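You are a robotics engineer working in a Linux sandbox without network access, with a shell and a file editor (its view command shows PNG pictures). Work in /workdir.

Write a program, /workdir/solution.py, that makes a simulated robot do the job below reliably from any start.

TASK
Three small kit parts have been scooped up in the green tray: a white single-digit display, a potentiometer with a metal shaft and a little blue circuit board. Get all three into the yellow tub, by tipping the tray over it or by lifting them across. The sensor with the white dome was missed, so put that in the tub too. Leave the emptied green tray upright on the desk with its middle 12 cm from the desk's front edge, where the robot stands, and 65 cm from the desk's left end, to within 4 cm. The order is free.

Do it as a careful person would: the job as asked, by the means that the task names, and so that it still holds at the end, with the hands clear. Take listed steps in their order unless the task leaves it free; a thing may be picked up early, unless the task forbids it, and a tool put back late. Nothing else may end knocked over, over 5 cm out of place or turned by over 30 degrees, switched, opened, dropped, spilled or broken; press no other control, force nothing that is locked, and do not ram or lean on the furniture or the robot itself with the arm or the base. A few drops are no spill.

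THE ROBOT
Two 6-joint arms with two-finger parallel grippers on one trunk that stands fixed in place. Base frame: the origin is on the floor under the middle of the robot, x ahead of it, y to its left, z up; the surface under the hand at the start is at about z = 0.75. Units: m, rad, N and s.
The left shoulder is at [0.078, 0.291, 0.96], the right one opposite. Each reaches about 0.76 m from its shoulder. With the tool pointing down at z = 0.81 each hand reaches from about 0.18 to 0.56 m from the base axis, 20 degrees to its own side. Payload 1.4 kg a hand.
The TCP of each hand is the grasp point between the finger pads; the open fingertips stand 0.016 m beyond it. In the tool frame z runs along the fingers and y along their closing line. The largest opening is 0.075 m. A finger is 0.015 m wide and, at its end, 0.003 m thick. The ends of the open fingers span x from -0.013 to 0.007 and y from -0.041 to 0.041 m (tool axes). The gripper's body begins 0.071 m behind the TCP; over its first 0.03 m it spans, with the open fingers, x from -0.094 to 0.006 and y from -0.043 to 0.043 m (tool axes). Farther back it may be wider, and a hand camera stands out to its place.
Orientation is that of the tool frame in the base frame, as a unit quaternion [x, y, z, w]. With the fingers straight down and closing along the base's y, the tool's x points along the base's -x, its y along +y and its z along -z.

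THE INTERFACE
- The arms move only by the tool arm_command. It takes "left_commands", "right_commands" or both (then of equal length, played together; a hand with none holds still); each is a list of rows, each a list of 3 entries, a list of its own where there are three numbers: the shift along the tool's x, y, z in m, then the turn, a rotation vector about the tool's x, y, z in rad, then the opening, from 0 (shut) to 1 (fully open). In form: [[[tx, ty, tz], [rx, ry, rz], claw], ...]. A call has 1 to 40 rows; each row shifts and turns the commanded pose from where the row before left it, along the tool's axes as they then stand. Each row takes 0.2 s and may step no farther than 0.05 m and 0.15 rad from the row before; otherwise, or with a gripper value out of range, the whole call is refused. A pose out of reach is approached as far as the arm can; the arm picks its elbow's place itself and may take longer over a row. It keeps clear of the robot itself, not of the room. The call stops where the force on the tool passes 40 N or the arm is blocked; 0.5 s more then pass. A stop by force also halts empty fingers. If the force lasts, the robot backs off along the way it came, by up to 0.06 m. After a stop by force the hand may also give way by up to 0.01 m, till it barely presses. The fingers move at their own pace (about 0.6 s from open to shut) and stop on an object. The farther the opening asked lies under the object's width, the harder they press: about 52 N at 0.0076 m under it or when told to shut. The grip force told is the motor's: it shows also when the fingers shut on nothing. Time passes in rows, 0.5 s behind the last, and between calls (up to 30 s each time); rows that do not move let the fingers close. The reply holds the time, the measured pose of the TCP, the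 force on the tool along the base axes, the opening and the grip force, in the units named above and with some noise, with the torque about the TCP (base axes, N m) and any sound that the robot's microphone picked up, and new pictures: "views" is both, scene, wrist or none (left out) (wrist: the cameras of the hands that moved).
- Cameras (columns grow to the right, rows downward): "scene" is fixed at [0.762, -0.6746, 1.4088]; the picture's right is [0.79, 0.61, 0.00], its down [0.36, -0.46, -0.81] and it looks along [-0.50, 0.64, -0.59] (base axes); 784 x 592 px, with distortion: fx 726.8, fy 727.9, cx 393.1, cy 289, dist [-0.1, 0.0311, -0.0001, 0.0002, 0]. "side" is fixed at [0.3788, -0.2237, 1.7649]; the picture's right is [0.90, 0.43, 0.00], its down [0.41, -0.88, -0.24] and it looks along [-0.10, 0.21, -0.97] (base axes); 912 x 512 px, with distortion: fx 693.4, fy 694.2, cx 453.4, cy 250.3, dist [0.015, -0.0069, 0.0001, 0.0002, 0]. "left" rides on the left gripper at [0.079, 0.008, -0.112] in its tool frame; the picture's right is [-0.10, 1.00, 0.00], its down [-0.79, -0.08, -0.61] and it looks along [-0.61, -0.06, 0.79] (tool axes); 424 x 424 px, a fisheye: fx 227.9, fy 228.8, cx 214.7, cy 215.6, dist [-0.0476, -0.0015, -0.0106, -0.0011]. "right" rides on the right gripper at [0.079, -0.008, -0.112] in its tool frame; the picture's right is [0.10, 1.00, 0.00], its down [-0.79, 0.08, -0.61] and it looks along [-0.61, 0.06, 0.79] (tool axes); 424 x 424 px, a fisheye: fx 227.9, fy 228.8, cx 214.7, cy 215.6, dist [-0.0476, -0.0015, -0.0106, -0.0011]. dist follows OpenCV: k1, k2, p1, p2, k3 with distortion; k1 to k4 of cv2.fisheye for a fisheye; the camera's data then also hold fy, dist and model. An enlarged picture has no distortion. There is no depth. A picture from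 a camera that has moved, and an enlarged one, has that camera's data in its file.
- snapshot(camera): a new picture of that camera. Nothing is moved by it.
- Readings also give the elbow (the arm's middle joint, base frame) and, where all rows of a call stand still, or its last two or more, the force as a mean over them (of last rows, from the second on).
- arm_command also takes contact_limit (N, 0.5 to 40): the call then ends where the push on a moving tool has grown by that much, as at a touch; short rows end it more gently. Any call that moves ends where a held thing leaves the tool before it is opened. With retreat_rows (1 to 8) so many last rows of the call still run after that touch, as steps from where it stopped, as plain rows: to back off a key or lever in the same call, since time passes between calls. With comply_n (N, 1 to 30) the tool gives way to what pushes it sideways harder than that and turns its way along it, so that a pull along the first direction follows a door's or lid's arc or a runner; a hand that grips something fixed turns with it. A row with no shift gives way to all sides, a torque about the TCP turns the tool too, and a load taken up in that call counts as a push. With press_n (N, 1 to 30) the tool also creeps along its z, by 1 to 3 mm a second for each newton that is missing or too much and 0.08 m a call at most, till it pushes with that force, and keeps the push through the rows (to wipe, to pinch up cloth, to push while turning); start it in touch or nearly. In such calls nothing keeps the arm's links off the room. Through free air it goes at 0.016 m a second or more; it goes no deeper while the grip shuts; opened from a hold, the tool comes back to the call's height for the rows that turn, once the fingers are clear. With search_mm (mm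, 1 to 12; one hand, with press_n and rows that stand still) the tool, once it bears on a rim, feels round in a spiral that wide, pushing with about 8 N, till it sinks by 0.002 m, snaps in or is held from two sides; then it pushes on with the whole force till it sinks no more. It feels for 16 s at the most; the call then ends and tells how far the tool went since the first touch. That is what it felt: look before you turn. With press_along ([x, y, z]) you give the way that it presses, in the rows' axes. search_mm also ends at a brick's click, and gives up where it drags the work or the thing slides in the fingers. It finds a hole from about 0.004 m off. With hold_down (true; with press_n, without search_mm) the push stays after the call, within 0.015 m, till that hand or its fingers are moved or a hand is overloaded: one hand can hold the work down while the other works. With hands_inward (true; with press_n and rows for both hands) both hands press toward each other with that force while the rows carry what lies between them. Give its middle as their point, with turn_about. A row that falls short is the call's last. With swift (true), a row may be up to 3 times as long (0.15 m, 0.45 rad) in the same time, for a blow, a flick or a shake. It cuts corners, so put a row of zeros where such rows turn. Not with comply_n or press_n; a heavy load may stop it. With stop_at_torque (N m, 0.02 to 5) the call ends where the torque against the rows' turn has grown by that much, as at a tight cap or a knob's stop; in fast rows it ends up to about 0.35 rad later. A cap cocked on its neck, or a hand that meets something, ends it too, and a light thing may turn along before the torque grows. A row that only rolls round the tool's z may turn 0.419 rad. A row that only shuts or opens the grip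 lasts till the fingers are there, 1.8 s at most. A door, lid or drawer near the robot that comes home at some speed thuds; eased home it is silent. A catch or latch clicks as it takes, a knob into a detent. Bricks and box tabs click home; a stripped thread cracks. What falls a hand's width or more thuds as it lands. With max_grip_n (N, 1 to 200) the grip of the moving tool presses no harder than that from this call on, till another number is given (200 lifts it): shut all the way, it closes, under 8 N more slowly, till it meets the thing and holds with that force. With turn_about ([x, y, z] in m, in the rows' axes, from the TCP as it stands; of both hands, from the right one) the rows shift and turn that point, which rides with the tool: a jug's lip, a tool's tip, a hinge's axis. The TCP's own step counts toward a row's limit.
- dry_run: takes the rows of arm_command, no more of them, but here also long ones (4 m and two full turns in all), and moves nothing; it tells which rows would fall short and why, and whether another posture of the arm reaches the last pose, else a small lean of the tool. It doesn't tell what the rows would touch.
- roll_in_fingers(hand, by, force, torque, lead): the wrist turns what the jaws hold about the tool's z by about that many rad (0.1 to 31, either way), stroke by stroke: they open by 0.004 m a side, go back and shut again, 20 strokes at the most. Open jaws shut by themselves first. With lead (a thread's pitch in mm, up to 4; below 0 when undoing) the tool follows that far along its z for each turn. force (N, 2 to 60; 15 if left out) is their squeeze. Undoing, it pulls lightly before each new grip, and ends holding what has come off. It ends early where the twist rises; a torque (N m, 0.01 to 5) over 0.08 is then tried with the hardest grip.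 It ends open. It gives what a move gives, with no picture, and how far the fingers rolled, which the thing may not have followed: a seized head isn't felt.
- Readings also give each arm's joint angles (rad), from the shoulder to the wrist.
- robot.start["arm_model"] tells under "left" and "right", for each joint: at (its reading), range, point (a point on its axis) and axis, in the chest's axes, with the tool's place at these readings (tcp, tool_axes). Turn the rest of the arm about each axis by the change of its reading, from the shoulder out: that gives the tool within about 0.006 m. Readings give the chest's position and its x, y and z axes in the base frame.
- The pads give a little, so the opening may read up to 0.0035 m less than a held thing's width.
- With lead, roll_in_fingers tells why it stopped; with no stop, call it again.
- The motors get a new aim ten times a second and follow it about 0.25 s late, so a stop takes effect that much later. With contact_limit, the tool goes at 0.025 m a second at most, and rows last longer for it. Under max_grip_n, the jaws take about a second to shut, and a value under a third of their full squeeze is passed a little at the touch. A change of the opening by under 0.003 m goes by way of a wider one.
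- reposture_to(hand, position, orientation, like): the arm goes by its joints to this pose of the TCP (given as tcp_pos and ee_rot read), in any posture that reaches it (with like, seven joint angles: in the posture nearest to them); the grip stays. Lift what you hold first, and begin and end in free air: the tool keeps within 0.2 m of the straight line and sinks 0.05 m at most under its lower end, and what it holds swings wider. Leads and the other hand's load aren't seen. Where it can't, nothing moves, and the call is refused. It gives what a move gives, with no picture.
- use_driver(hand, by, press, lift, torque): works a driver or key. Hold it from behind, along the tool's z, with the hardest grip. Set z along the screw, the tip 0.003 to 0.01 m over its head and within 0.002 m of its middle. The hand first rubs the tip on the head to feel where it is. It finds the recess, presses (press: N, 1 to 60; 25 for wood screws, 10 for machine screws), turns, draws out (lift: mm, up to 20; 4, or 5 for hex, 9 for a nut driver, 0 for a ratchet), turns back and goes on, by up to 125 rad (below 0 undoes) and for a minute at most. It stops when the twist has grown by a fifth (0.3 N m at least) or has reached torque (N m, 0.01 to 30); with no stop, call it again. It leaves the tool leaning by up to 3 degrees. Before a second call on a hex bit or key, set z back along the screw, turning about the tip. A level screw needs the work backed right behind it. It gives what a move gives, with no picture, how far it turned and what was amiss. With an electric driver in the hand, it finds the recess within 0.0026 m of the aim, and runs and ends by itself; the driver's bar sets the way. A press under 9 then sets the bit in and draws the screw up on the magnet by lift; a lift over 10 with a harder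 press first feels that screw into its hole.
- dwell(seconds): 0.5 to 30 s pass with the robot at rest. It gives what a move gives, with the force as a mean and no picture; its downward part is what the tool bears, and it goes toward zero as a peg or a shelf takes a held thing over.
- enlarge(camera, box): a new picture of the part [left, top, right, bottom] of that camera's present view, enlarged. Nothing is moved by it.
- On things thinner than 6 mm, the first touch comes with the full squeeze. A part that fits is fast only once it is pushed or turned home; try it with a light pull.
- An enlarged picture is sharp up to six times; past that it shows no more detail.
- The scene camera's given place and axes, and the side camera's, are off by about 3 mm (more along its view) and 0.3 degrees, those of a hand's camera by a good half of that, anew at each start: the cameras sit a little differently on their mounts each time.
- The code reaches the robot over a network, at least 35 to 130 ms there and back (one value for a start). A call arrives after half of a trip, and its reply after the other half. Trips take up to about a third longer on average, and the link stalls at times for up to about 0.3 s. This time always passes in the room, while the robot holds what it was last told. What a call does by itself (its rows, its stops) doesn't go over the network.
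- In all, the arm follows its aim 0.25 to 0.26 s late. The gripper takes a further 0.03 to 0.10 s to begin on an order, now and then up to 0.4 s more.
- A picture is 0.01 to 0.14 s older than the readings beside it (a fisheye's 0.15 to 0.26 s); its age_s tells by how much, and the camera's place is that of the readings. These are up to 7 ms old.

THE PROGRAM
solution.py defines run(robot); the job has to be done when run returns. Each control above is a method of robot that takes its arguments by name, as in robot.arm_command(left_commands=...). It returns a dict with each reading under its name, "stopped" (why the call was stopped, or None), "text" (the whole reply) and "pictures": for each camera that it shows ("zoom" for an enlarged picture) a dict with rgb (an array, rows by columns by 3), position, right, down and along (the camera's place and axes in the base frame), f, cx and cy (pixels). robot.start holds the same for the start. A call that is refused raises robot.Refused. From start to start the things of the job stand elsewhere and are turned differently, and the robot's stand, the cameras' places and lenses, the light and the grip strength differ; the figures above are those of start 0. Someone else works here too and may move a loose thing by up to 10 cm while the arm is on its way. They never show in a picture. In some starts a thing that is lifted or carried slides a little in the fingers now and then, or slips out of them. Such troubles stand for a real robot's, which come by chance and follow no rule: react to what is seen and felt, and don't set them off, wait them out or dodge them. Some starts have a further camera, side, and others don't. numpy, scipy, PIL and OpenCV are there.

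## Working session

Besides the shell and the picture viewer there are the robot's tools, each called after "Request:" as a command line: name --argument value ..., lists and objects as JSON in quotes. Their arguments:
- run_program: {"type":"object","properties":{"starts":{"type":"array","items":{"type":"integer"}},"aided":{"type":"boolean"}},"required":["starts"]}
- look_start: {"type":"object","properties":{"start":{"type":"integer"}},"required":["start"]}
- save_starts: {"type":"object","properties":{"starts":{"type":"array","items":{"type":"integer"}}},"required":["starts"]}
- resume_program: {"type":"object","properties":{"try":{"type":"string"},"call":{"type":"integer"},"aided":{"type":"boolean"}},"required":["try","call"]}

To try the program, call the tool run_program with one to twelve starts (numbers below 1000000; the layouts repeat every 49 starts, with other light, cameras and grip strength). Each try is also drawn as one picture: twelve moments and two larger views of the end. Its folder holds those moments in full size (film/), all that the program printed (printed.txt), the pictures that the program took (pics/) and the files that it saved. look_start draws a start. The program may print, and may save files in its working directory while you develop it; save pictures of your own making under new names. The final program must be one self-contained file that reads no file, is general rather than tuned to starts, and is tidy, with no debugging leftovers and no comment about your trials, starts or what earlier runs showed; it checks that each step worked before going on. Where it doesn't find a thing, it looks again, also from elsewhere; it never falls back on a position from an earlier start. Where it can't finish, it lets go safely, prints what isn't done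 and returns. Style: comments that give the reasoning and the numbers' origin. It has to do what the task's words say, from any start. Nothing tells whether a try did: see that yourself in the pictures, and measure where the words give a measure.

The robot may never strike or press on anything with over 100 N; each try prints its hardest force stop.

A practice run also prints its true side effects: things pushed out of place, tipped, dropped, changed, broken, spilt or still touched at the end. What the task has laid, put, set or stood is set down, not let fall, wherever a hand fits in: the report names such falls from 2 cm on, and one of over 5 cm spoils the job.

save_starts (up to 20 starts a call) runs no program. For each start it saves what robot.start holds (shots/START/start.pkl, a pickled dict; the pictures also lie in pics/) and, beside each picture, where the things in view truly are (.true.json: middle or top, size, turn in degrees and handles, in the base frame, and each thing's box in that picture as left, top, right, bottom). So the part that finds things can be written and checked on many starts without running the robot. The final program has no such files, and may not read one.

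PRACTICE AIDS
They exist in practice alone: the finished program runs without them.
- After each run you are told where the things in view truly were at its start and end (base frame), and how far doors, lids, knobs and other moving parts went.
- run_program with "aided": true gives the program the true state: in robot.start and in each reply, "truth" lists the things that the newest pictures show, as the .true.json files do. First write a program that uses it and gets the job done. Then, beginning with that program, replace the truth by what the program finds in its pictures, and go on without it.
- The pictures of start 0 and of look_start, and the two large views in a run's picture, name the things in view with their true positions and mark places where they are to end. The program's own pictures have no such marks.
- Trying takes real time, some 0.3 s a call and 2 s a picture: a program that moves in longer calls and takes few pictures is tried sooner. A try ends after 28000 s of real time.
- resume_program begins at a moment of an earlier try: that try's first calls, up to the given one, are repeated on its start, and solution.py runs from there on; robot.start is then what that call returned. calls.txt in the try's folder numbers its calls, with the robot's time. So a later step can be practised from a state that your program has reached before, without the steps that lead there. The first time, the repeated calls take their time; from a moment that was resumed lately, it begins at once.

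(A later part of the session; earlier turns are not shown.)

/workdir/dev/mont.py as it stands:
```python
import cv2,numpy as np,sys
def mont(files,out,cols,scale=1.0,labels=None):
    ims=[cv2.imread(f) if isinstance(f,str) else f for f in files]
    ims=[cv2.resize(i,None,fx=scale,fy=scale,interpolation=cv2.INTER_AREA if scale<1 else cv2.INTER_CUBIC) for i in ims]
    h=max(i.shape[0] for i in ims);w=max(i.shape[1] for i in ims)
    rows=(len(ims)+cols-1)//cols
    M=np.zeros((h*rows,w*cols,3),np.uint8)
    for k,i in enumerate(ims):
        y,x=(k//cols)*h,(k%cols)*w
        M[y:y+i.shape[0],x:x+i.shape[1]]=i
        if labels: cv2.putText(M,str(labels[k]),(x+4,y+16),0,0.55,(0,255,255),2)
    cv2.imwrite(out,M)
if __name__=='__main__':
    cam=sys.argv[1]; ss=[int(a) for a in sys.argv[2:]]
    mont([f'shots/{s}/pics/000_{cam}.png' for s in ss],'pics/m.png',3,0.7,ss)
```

View /workdir/pics/m.png

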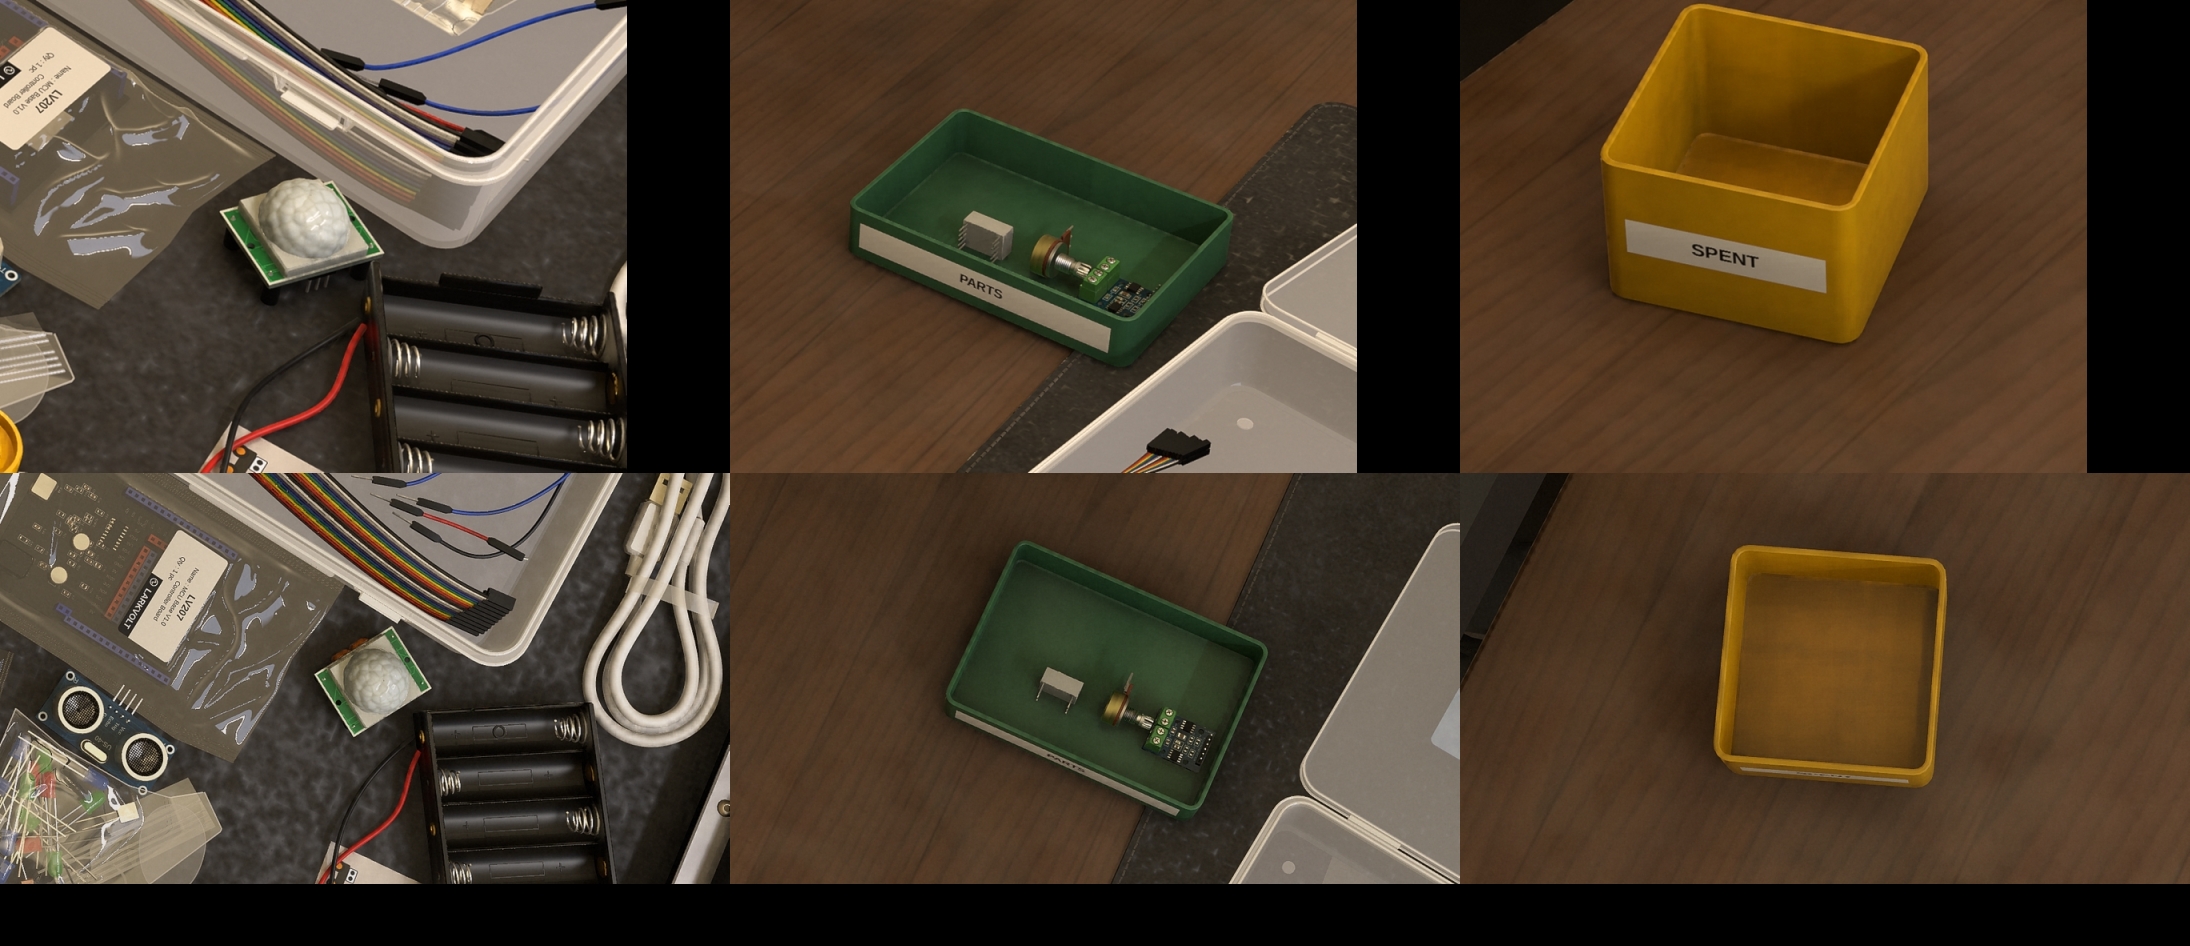

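```bash
cd /workdir; python3 -c "
import sys; sys.path.insert(0,'dev')
from mont import mont; import glob
fs=sorted(glob.glob('runs/004_start0/pics/*zoom*.png'))
mont(fs[6:]+['runs/004_start0/pics/010_left.png','runs/004_start0/pics/000_left.png'],'pics/m.png',2,1.2)"; cat runs/004_start0/pics/00[1-8]*.json; python3 - <<'E'
import json,glob
T={}
for f in glob.glob('/workdir/shots/*/pics/*.true.json'):
    s=int(f.split('/')[3])
    for t in json.load(open(f))['things']:
        if s in (0,) or t['name'] not in T: T[t['name']]=(s,t)
for k,v in T.items(): 
    if 'remote' not in k: print(v)
E
```

```text
{"position": [0.762, -0.6746, 1.4088], "right": [0.7892, 0.6142, 0.0], "down": [0.3614, -0.4644, -0.8085], "along": [-0.4965, 0.6381, -0.5885], "f": 4130.5, "cx": -803.5, "cy": -749.2, "age_s": 0.021}{"position": [0.762, -0.6746, 1.4088], "right": [0.7892, 0.6142, 0.0], "down": [0.3614, -0.4644, -0.8085], "along": [-0.4965, 0.6381, -0.5885], "f": 3285.8, "cx": -194.4, "cy": 222.6, "age_s": 0.045}{"position": [0.762, -0.6746, 1.4088], "right": [0.7892, 0.6142, 0.0], "down": [0.3614, -0.4644, -0.8085], "along": [-0.4965, 0.6381, -0.5885], "f": 4279.5, "cx": 593.5, "cy": -159.1, "age_s": 0.035}{"position": [0.3788, -0.2237, 1.7649], "right": [0.9043, 0.427, 0.0], "down": [0.4147, -0.8784, -0.2377], "along": [-0.1015, 0.2149, -0.9713], "f": 3572.1, "cx": -523.8, "cy": -604.3, "age_s": 0.031}{"position": [0.3788, -0.2237, 1.7649], "right": [0.9043, 0.427, 0.0], "down": [0.4147, -0.8784, -0.2377], "along": [-0.1015, 0.2149, -0.9713], "f": 2743.9, "cx": 50.3, "cy": 388.4, "age_s": 0.021}{"position": [0.3788, -0.2237, 1.7649], "right": [0.9043, 0.427, 0.0], "down": [0.4147, -0.8784, -0.2377], "along": [-0.1015, 0.2149, -0.9713], "f": 3569.1, "cx": 627.9, "cy": -158.0, "age_s": 0.045}{"position":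 [0.2117, 0.1715, 1.104], "right": [0.102, 0.9948, 0.0037], "down": [0.7845, -0.0828, 0.6146], "along": [0.6116, -0.0598, -0.7889], "f": 864.6, "cx": 319.5, "cy": 406.4, "age_s": 0.208}{"position": [0.762, -0.6746, 1.4088], "right": [0.7892, 0.6142, 0.0], "down": [0.3614, -0.4644, -0.8085], "along": [-0.4965, 0.6381, -0.5885], "f": 2432.2, "cx": -42.4, "cy": 989.8, "age_s": 0.034}(0, {'name': 'motion sensor', 'centre': [0.619, -0.107, 0.764], 'size': [0.025, 0.032, 0.024], 'yaw': -34.0, 'tilt': 0, 'foot_top_z': [0.752, 0.776]})
(0, {'name': 'spent cell tub', 'top': [0.281, -0.13, 0.752], 'size': [0.068, 0.068], 'yaw': 21.0})
(0, {'name': 'motor driver board', 'centre': [0.437, 0.1, 0.76], 'size': [0.022, 0.028, 0.013], 'yaw': -90.0, 'tilt': 1, 'foot_top_z': [0.754, 0.767], 'box': [178, 187, 190, 202]})
(0, {'name': 'single-digit display', 'centre': [0.375, 0.097, 0.759], 'size': [0.014, 0.019, 0.013], 'yaw': -90.0, 'tilt': 1, 'foot_top_z': [0.753, 0.766], 'box': [174, 158, 185, 171]})
(0, {'name': 'potentiometer', 'centre': [0.406, 0.105, 0.762], 'size': [0.026, 0.015, 0.017], 'yaw': -90.0, 'tilt': 1, 'foot_top_z': [0.753, 0.77], 'box': [178, 176, 190, 187]})
(0, {'name': 'parts tray', 'centre': [0.392, 0.11, 0.763], 'size': [0.13, 0.09, 0.024], 'yaw': 0.0, 'tilt': 1, 'foot_top_z': [0.75, 0.776], 'box': [154, 136, 215, 210]})
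(0, {'name': 'desk', 'centre': [0.65, -0.2, 0.375], 'size': [1.9, 0.98, 0.75], 'yaw': -90.0, 'tilt': 0, 'foot_top_z': [0.0, 0.75], 'box': [-14, 108, 443, 280]})
(3, {'name': 'potentiometer shaft', 'centre': [0.468, 0.1, 0.762], 'handles': [[0.469, 0.1, 0.762]], 'moves': 'turns', 'axis': [1.0, 0.0, 0.02], 'pivot': [0.468, 0.1, 0.762], 'now': 0.0, 'shut_open': [0.0, 300.0], 'box': [563, 235, 568, 240]})
(3, {'name': 'left kit box clip', 'centre': [0.607, 0.261, 0.766], 'handles': [[0.608, 0.264, 0.764]], 'moves': 'turns', 'axis': [-0.99, 0.12, 0.0], 'pivot': [0.606, 0.253, 0.766], 'now': 80.0, 'shut_open': [0.0, 80.0]})
(3, {'name': 'fresh alkaline cell', 'centre': [0.608, -0.49, 0.761], 'size': [0.05, 0.014, 0.014], 'yaw': -90.0, 'tilt': 0, 'foot_top_z': [0.754, 0.768]})
(3, {'name': 'kit box lid', 'centre': [0.642, 0.164, 0.772], 'handles': [[0.652, 0.244, 0.766]], 'moves': 'turns', 'axis': [-0.99, 0.12, 0.0], 'pivot': [0.632, 0.083, 0.786], 'now': 186.0, 'shut_open': [0.0, 186.0], 'box': [615, 174, 768, 312]})
(3, {'name': 'sealed character display pack', 'centre': [0.529, -0.214, 0.761], 'size': [0.075, 0.127, 0.018], 'yaw': 0.0, 'tilt': 0, 'foot_top_z': [0.752, 0.77], 'box': [493, 406, 562, 503]})
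(3, {'name': 'fan rig switch', 'centre': [0.549, -0.67, 0.779], 'handles': [[0.549, -0.67, 0.779]], 'moves': 'slides', 'axis': [0.0, -1.0, 0.0], 'now': 0.0, 'shut_open': [0.0, 0.008]})
(3, {'name': 'jumper wire', 'centre': [0.584, -0.029, 0.755], 'size': [0.052, 0.039, 0.003], 'yaw': 0.0, 'tilt': 0, 'foot_top_z': [0.753, 0.757], 'box': [597, 327, 607, 342]})
(39, {'name': 'sealed controller board pack', 'centre': [0.372, -0.456, 0.76], 'size': [0.131, 0.088, 0.016], 'yaw': -45.0, 'tilt': 0, 'foot_top_z': [0.752, 0.768], 'box': [562, 301, 649, 370]})
(39, {'name': 'ultrasonic sensor', 'centre': [0.345, -0.498, 0.759], 'size': [0.015, 0.045, 0.027], 'yaw': -150.0, 'tilt': 90, 'foot_top_z': [0.752, 0.767], 'box': [589, 360, 621, 383]})
(39, {'name': 'sealed diode pack', 'centre': [0.321, -0.532, 0.758], 'size': [0.081, 0.067, 0.012], 'yaw': -45.0, 'tilt': 0, 'foot_top_z': [0.752, 0.764], 'box': [577, 371, 633, 417]})
(39, {'name': 'rainbow ribbon cable', 'centre': [0.459, -0.413, 0.766], 'size': [0.165, 0.12, 0.024], 'yaw': -45.0, 'tilt': 1, 'foot_top_z': [0.753, 0.779], 'box': [584, 236, 688, 329]})
(39, {'name': 'clear kit box', 'centre': [0.476, -0.404, 0.77], 'size': [0.188, 0.166, 0.036], 'yaw': -52.0, 'tilt': 0, 'foot_top_z': [0.752, 0.788], 'box': [572, 203, 718, 338]})
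(8, {'name': 'fan rig shaft', 'centre': [0.638, -0.624, 0.821], 'moves': 'turns', 'axis': [0.0, 0.0, 1.0], 'pivot': [0.638, -0.624, 0.824], 'now': 0.0, 'shut_open': [0.0, 360.0]})
(46, {'name': 'tray of fresh cells', 'centre': [0.361, -0.488, 0.76], 'size': [0.062, 0.118, 0.016], 'yaw': -135.0, 'tilt': 0, 'foot_top_z': [0.752, 0.768]})
(21, {'name': 'zip bag with a motor', 'centre': [0.281, -0.616, 0.76], 'size': [0.081, 0.061, 0.017], 'yaw': -45.0, 'tilt': 0, 'foot_top_z': [0.752, 0.769]})
(21, {'name': 'zip bag with a servo', 'centre': [0.322, -0.559, 0.76], 'size': [0.109, 0.093, 0.015], 'yaw': -45.0, 'tilt': 0, 'foot_top_z': [0.752, 0.768], 'box': [469, 465, 545, 514]})
(36, {'name': 'propeller', 'centre': [0.34, -0.563, 0.757], 'size': [0.069, 0.068, 0.01], 'yaw': -45.0, 'tilt': 180, 'foot_top_z': [0.752, 0.762], 'box': [519, 139, 549, 166]})
(18, {'name': 'zip bag of resistors', 'centre': [0.509, -0.409, 0.756], 'size': [0.081, 0.07, 0.005], 'yaw': -45.0, 'tilt': 0, 'foot_top_z': [0.754, 0.759], 'box': [258, 327, 306, 365]})
(34, {'name': 'fan rig', 'centre': [0.57, -0.61, 0.783], 'size': [0.13, 0.096, 0.067], 'yaw': -90.0, 'tilt': 0, 'foot_top_z': [0.75, 0.817]})
```

View /workdir/pics/m.png

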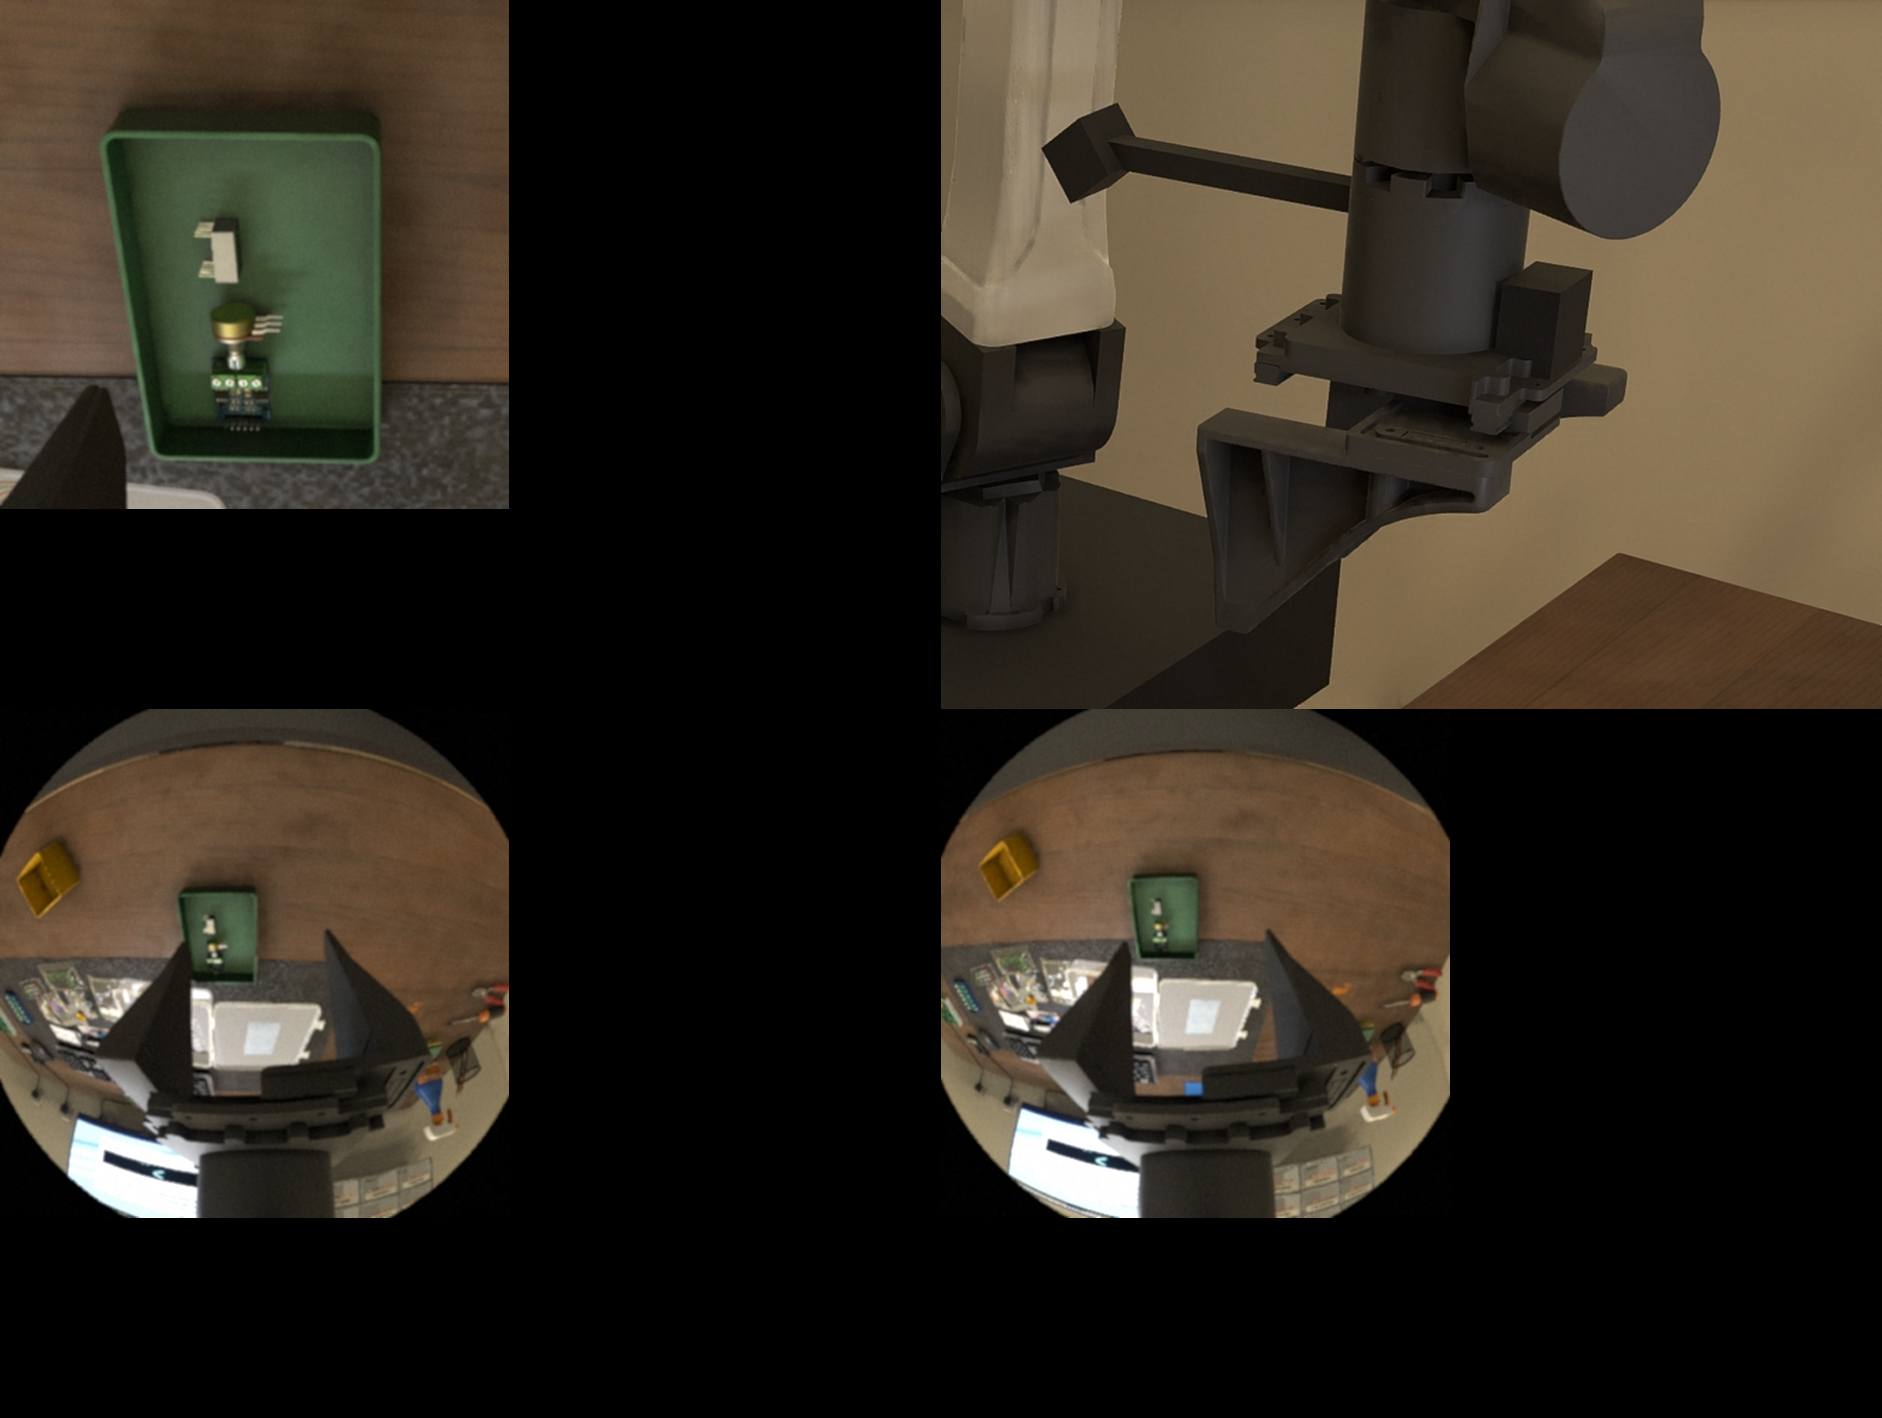

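View /workdir/runs/004_start0/film.png

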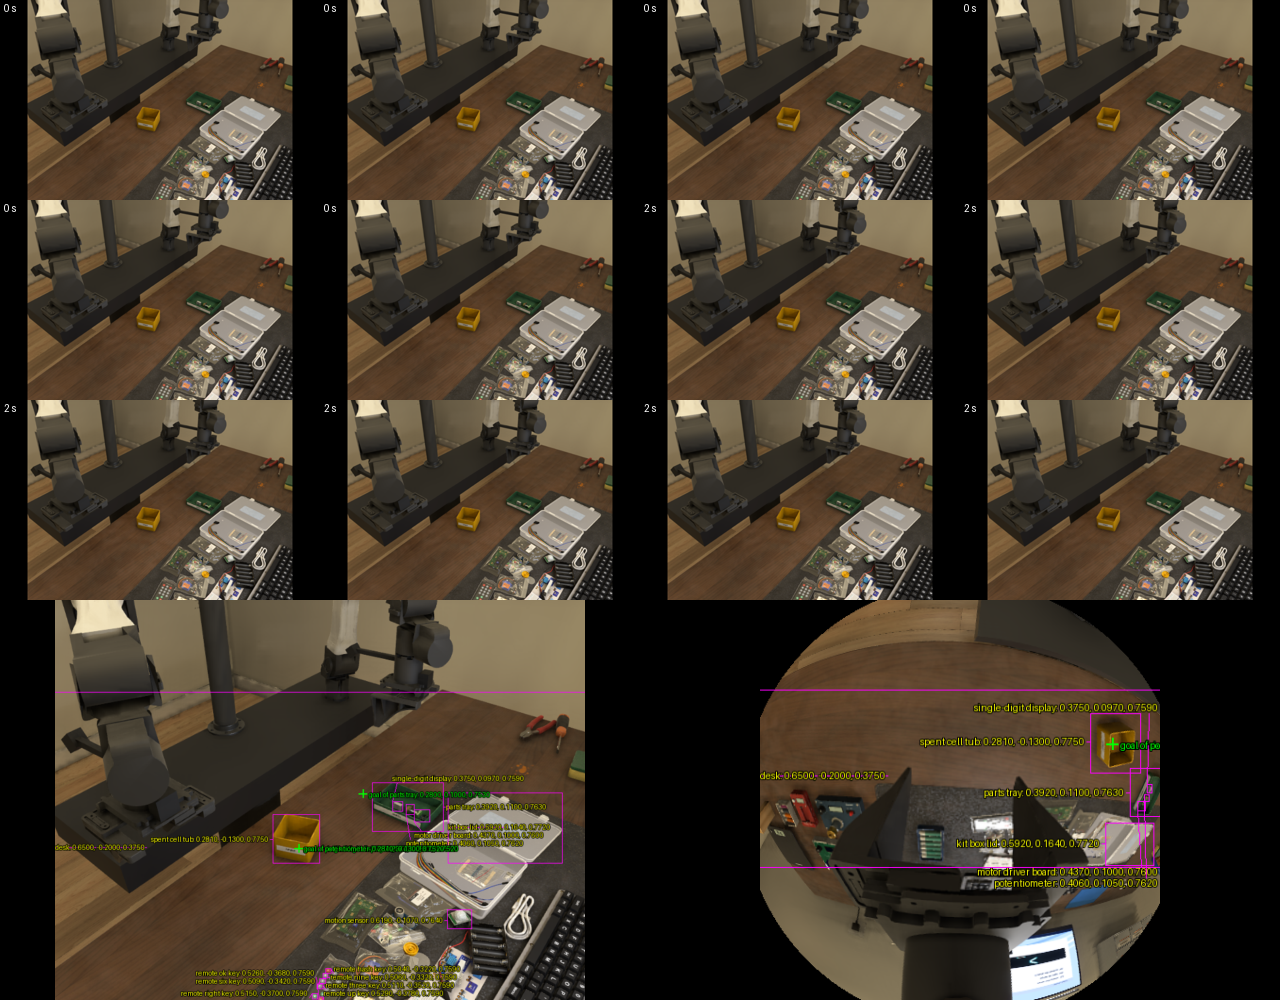

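```bash
cd /workdir; cat > dev/cam.py <<'E'
import numpy as np, cv2, json
from scipy.spatial.transform import Rotation as Rot
class Cam:
    def __init__(s,d):
        s.d=d; s.pos=np.array(d['position'],float)
        R=np.array([d['right'],d['down'],d['along']],float); u,_,v=np.linalg.svd(R); s.R=u@v
        s.fx=d['f']; s.fy=d.get('fy',d['f']); s.cx=d['cx']; s.cy=d['cy']; s.k=np.array(d.get('dist',[0]*5),float); s.model=d.get('model','radial')
        s.rgb=d.get('rgb')
    def pix(s,X):
        if s.model=='fisheye':
            r=np.hypot(X[...,0],X[...,1])+1e-12; t=np.arctan2(r,X[...,2]); t2=t*t; k=s.k
            m=t*(1+t2*(k[0]+t2*(k[1]+t2*(k[2]+t2*k[3]))))/r; x=X[...,0]*m; y=X[...,1]*m
        else:
            x=X[...,0]/X[...,2]; y=X[...,1]/X[...,2]; r2=x*x+y*y; m=1+s.k[0]*r2+s.k[1]*r2*r2; x=x*m; y=y*m
        return np.stack([s.cx+s.fx*x,s.cy+s.fy*y],-1)
    def project(s,P): return s.pix((np.asarray(P,float)-s.pos)@s.R.T)
    def rays(s,uv):
        uv=np.asarray(uv,float); x=(uv[...,0]-s.cx)/s.fx; y=(uv[...,1]-s.cy)/s.fy; rd=np.hypot(x,y)+1e-12; k=s.k; t=rd.copy()
        for _ in range(10):
            t2=t*t
            t=rd/(1+t2*(k[0]+t2*(k[1]+t2*(k[2]+t2*k[3])))) if s.model=='fisheye' else rd/(1+k[0]*t2+k[1]*t2*t2)
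        if s.model!='fisheye': t=np.arctan(t)
        return np.stack([x/rd*np.sin(t),y/rd*np.sin(t),np.cos(t)],-1)@s.R
    def onplane(s,uv,z):
        r=s.rays(uv); return s.pos+r*((z-s.pos[2])/r[...,2])[...,None]
def load(path):
    d=json.load(open(path+'.json')); d['rgb']=cv2.imread(path+'.png')[...,::-1].copy(); return Cam(d)
def ortho(c,x0,x1,y0,y1,z,res):
    X,Y=np.meshgrid(np.arange(x1,x0,-res),np.arange(y1,y0,-res),indexing='ij')
    P=np.stack([X,Y,np.full_like(X,z)],-1); uv=c.project(P).astype(np.float32)
    uv[((P-c.pos)@c.R[2])<0.02]=-1
    return cv2.remap(c.rgb,uv[...,0],uv[...,1],cv2.INTER_LINEAR)
E
cat > dev/t1.py <<'E'
import sys; sys.path.insert(0,'dev')
from cam import *
from mont import mont
import itertools
for s in [0,1,2,3,4,5,7,8]:
    c=load(f'shots/{s}/pics/000_left')
    for t in json.load(open(f'shots/{s}/pics/000_left.true.json'))['things']:
        if t['name'] in('parts tray','single-digit display') and 'box' in t:
            R=Rot.from_euler('z',t['yaw'],degrees=True).as_matrix()
            P=np.array(t['centre'])+(np.array(list(itertools.product([-.5,.5],repeat=3)))*t['size'])@R.T
            uv=c.project(P); print(s,t['name'],t['box'],np.r_[uv.min(0),uv.max(0)].round(1))
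ims=[]
for s in [0,1]:
  for cam in ['scene','side','left','right']:
    ims.append(ortho(load(f'shots/{s}/pics/000_{cam}'),0.0,0.9,-0.6,0.9,0.75,0.003)[...,::-1])
mont(ims,'pics/m.png',4)
E
python3 dev/t1.py
```

```text
0 single-digit display [174, 158, 185, 171] [174.5 162.4 185.4 176.7]
0 parts tray [154, 136, 215, 210] [154.  137.5 218.9 215.1]
1 single-digit display [183, 191, 193, 203] [182.2 191.3 192.1 204.6]
1 parts tray [164, 169, 223, 238] [163.1 169.4 222.8 238. ]
2 single-digit display [139, 149, 151, 163] [136.4 147.9 148.5 162.2]
2 parts tray [114, 121, 189, 204] [115.5 121.2 184.2 202.1]
3 single-digit display [190, 189, 200, 202] [190.1 183.4 200.  197. ]
3 parts tray [171, 166, 230, 238] [170.9 160.8 230.9 231.8]
4 single-digit display [186, 188, 195, 200] [182.  184.8 192.1 198.4]
4 parts tray [164, 164, 229, 236] [162.7 162.2 223.3 232.8]
5 single-digit display [162, 186, 170, 199] [152.8 188.7 163.7 202. ]
5 parts tray [139, 164, 202, 232] [133.  166.1 196.1 235.5]
7 single-digit display [199, 192, 208, 204] [194.1 205.7 203.2 218.6]
7 parts tray [180, 170, 240, 236] [176.3 185.1 232.2 249.9]
8 single-digit display [195, 196, 204, 209] [196.1 200.1 205.3 213.1]
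8 parts tray [179, 178, 231, 241] [178.3 179.9 234.3 245.3]
```

View /workdir/pics/m.png

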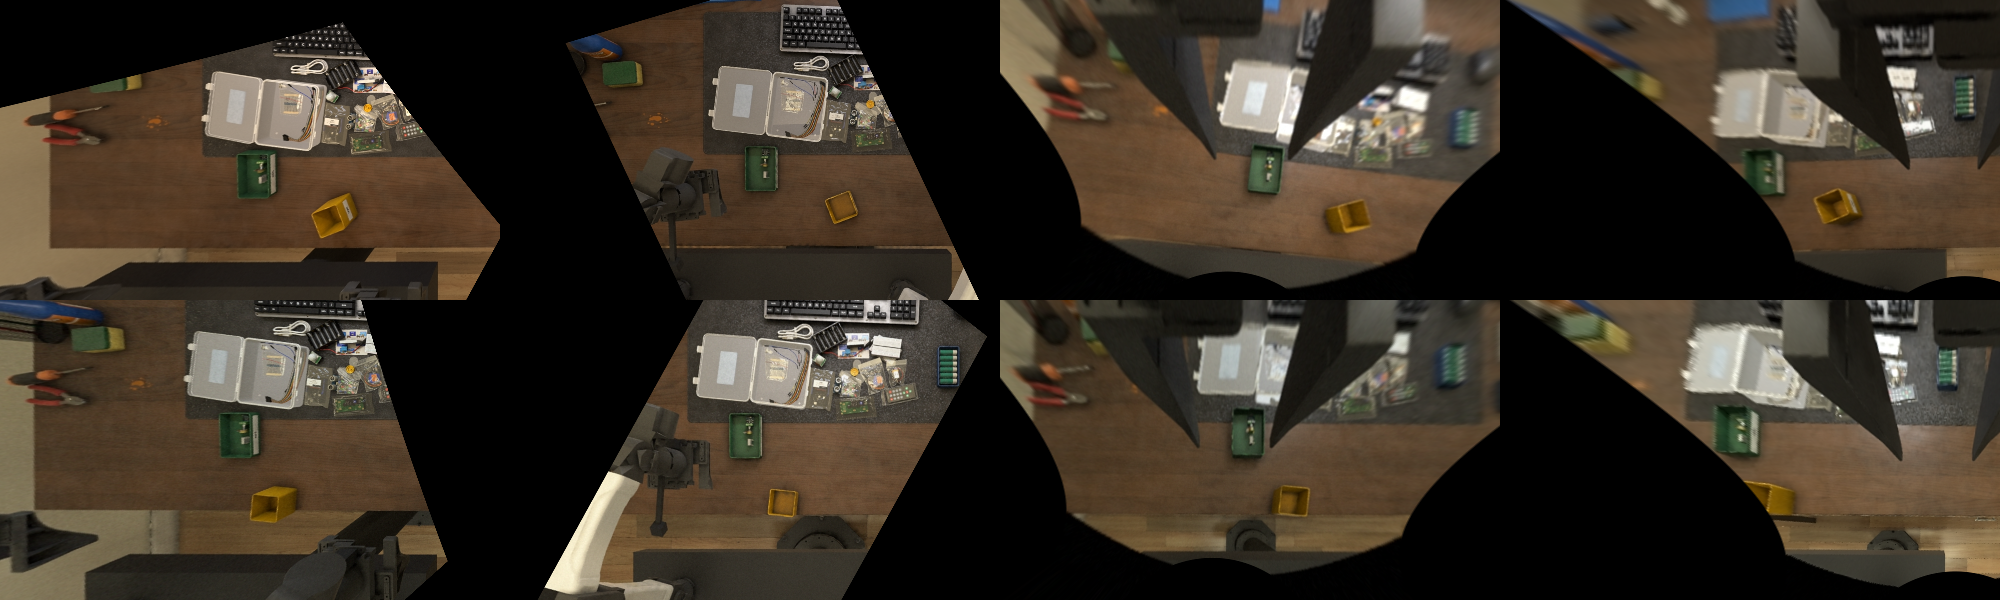

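```bash
cd /workdir; cat > dev/mv.py <<'E'
import numpy as np, pickle
from scipy.spatial.transform import Rotation as Rot
DOWN=np.diag([-1.,1,-1])
def orient(yaw=0,tilt=0,roll=0):
    """heading yaw, tilt forward from vertical, roll about tool z (deg)"""
    return Rot.from_euler('z',yaw,degrees=True).as_matrix()@Rot.from_euler('y',-tilt,degrees=True).as_matrix()@DOWN@Rot.from_euler('z',roll,degrees=True).as_matrix()
def rows_between(p0,R0,p1,R1,g,step=0.04,turn=0.12):
    rv=Rot.from_matrix(R0.T@R1).as_rotvec(); n=max(1,int(np.ceil(max(np.linalg.norm(p1-p0)/step,np.linalg.norm(rv)/turn))))
    rows=[]; R=R0; dR=Rot.from_rotvec(rv/n).as_matrix()
    for i in range(n):
        rows.append([(R.T@(p1-p0)/n).tolist(),(rv/n).tolist(),g]); R=R@dR
    return rows
class Arm:
    def __init__(s,robot,side):
        s.robot=robot; s.side=side; s.r=robot.start; s.p,s.R=s.read(); s.g=1.0
    def read(s): return np.array(s.r[s.side+'_tcp_pos']),Rot.from_quat(s.r[s.side+'_ee_rot']).as_matrix()
    def go(s,p,R=None,g=None,step=0.04,hold=0,**kw):
        p=np.array(p,float); R=s.R if R is None else R; s.g=s.g if g is None else g
        rows=rows_between(s.p,s.R,p,R,s.g,step)+[[[0,0,0],[0,0,0],s.g]]*hold
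        s.r=s.robot.arm_command(**{s.side+'_commands':rows},**kw); s.p,s.R=p,R
        mp,mR=s.read()
        print(f"{s.side} t={s.r['time']} cmd {p.round(4)} err {((mp-p)*1000).round(1)} rot {np.degrees(Rot.from_matrix(mR@R.T).as_rotvec()).round(2)} F {s.r[s.side+'_contact_force']} w {s.r[s.side+'_width']} q {s.r[s.side+'_joint angles']} {s.r['stopped'] or ''}")
        return s.r
E
cat > solution.py <<'E'
import sys; sys.path.insert(0,'/workdir/dev')
from cam import *
from mv import *
def zoom(robot,name,c,P,h):
    u,v=c.project(P)
    H,W=c.rgb.shape[:2]
    return robot.enlarge(camera=name,box=[int(max(0,u-h)),int(max(0,v-h)),int(min(W,u+h)),int(min(H,v+h))])
def run(robot):
    T={t['name']:t for t in robot.start['truth']}
    tr=np.array(T['parts tray']['centre'])
    a=Arm(robot,'left'); log=[]
    for i in range(3): a.go(a.p)
    poses=[(0,0,0.2,0,0,0),(0,0,0.12,0,0,0),(0,0,0.06,0,0,0),(-0.06,0,0.1,0,0,0),(0.0,0.06,0.1,0,0,0),(0,-0.06,0.1,0,0,0),(0,0,0.1,0,0,0),
       (0,0,0.1,40,0,0),(0,0,0.1,-40,0,0),(0,0,0.1,-80,0,0),(0,0,0.1,0,0,0),(0,0,0.1,-30,25,0),(0,0,0.12,-30,45,0),(0,0,0.1,-30,0,0),(0,0,0.1,0,-15,0),(0,0,0.1,0,0,0)]
    for dx,dy,dz,y,t,ro in poses:
        r=a.go(tr+[dx,dy,dz],orient(y,t,ro),hold=2,views='wrist')
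        c=Cam(r['pictures']['left']); d=np.linalg.norm(c.pos-tr)
        z=zoom(robot,'left',c,tr,230*0.1/d)
        log.append(dict(r=r,z=z))
    pickle.dump(dict(log=log,start=robot.start),open('log.pkl','wb'))
E
```

```text
(no output)
```

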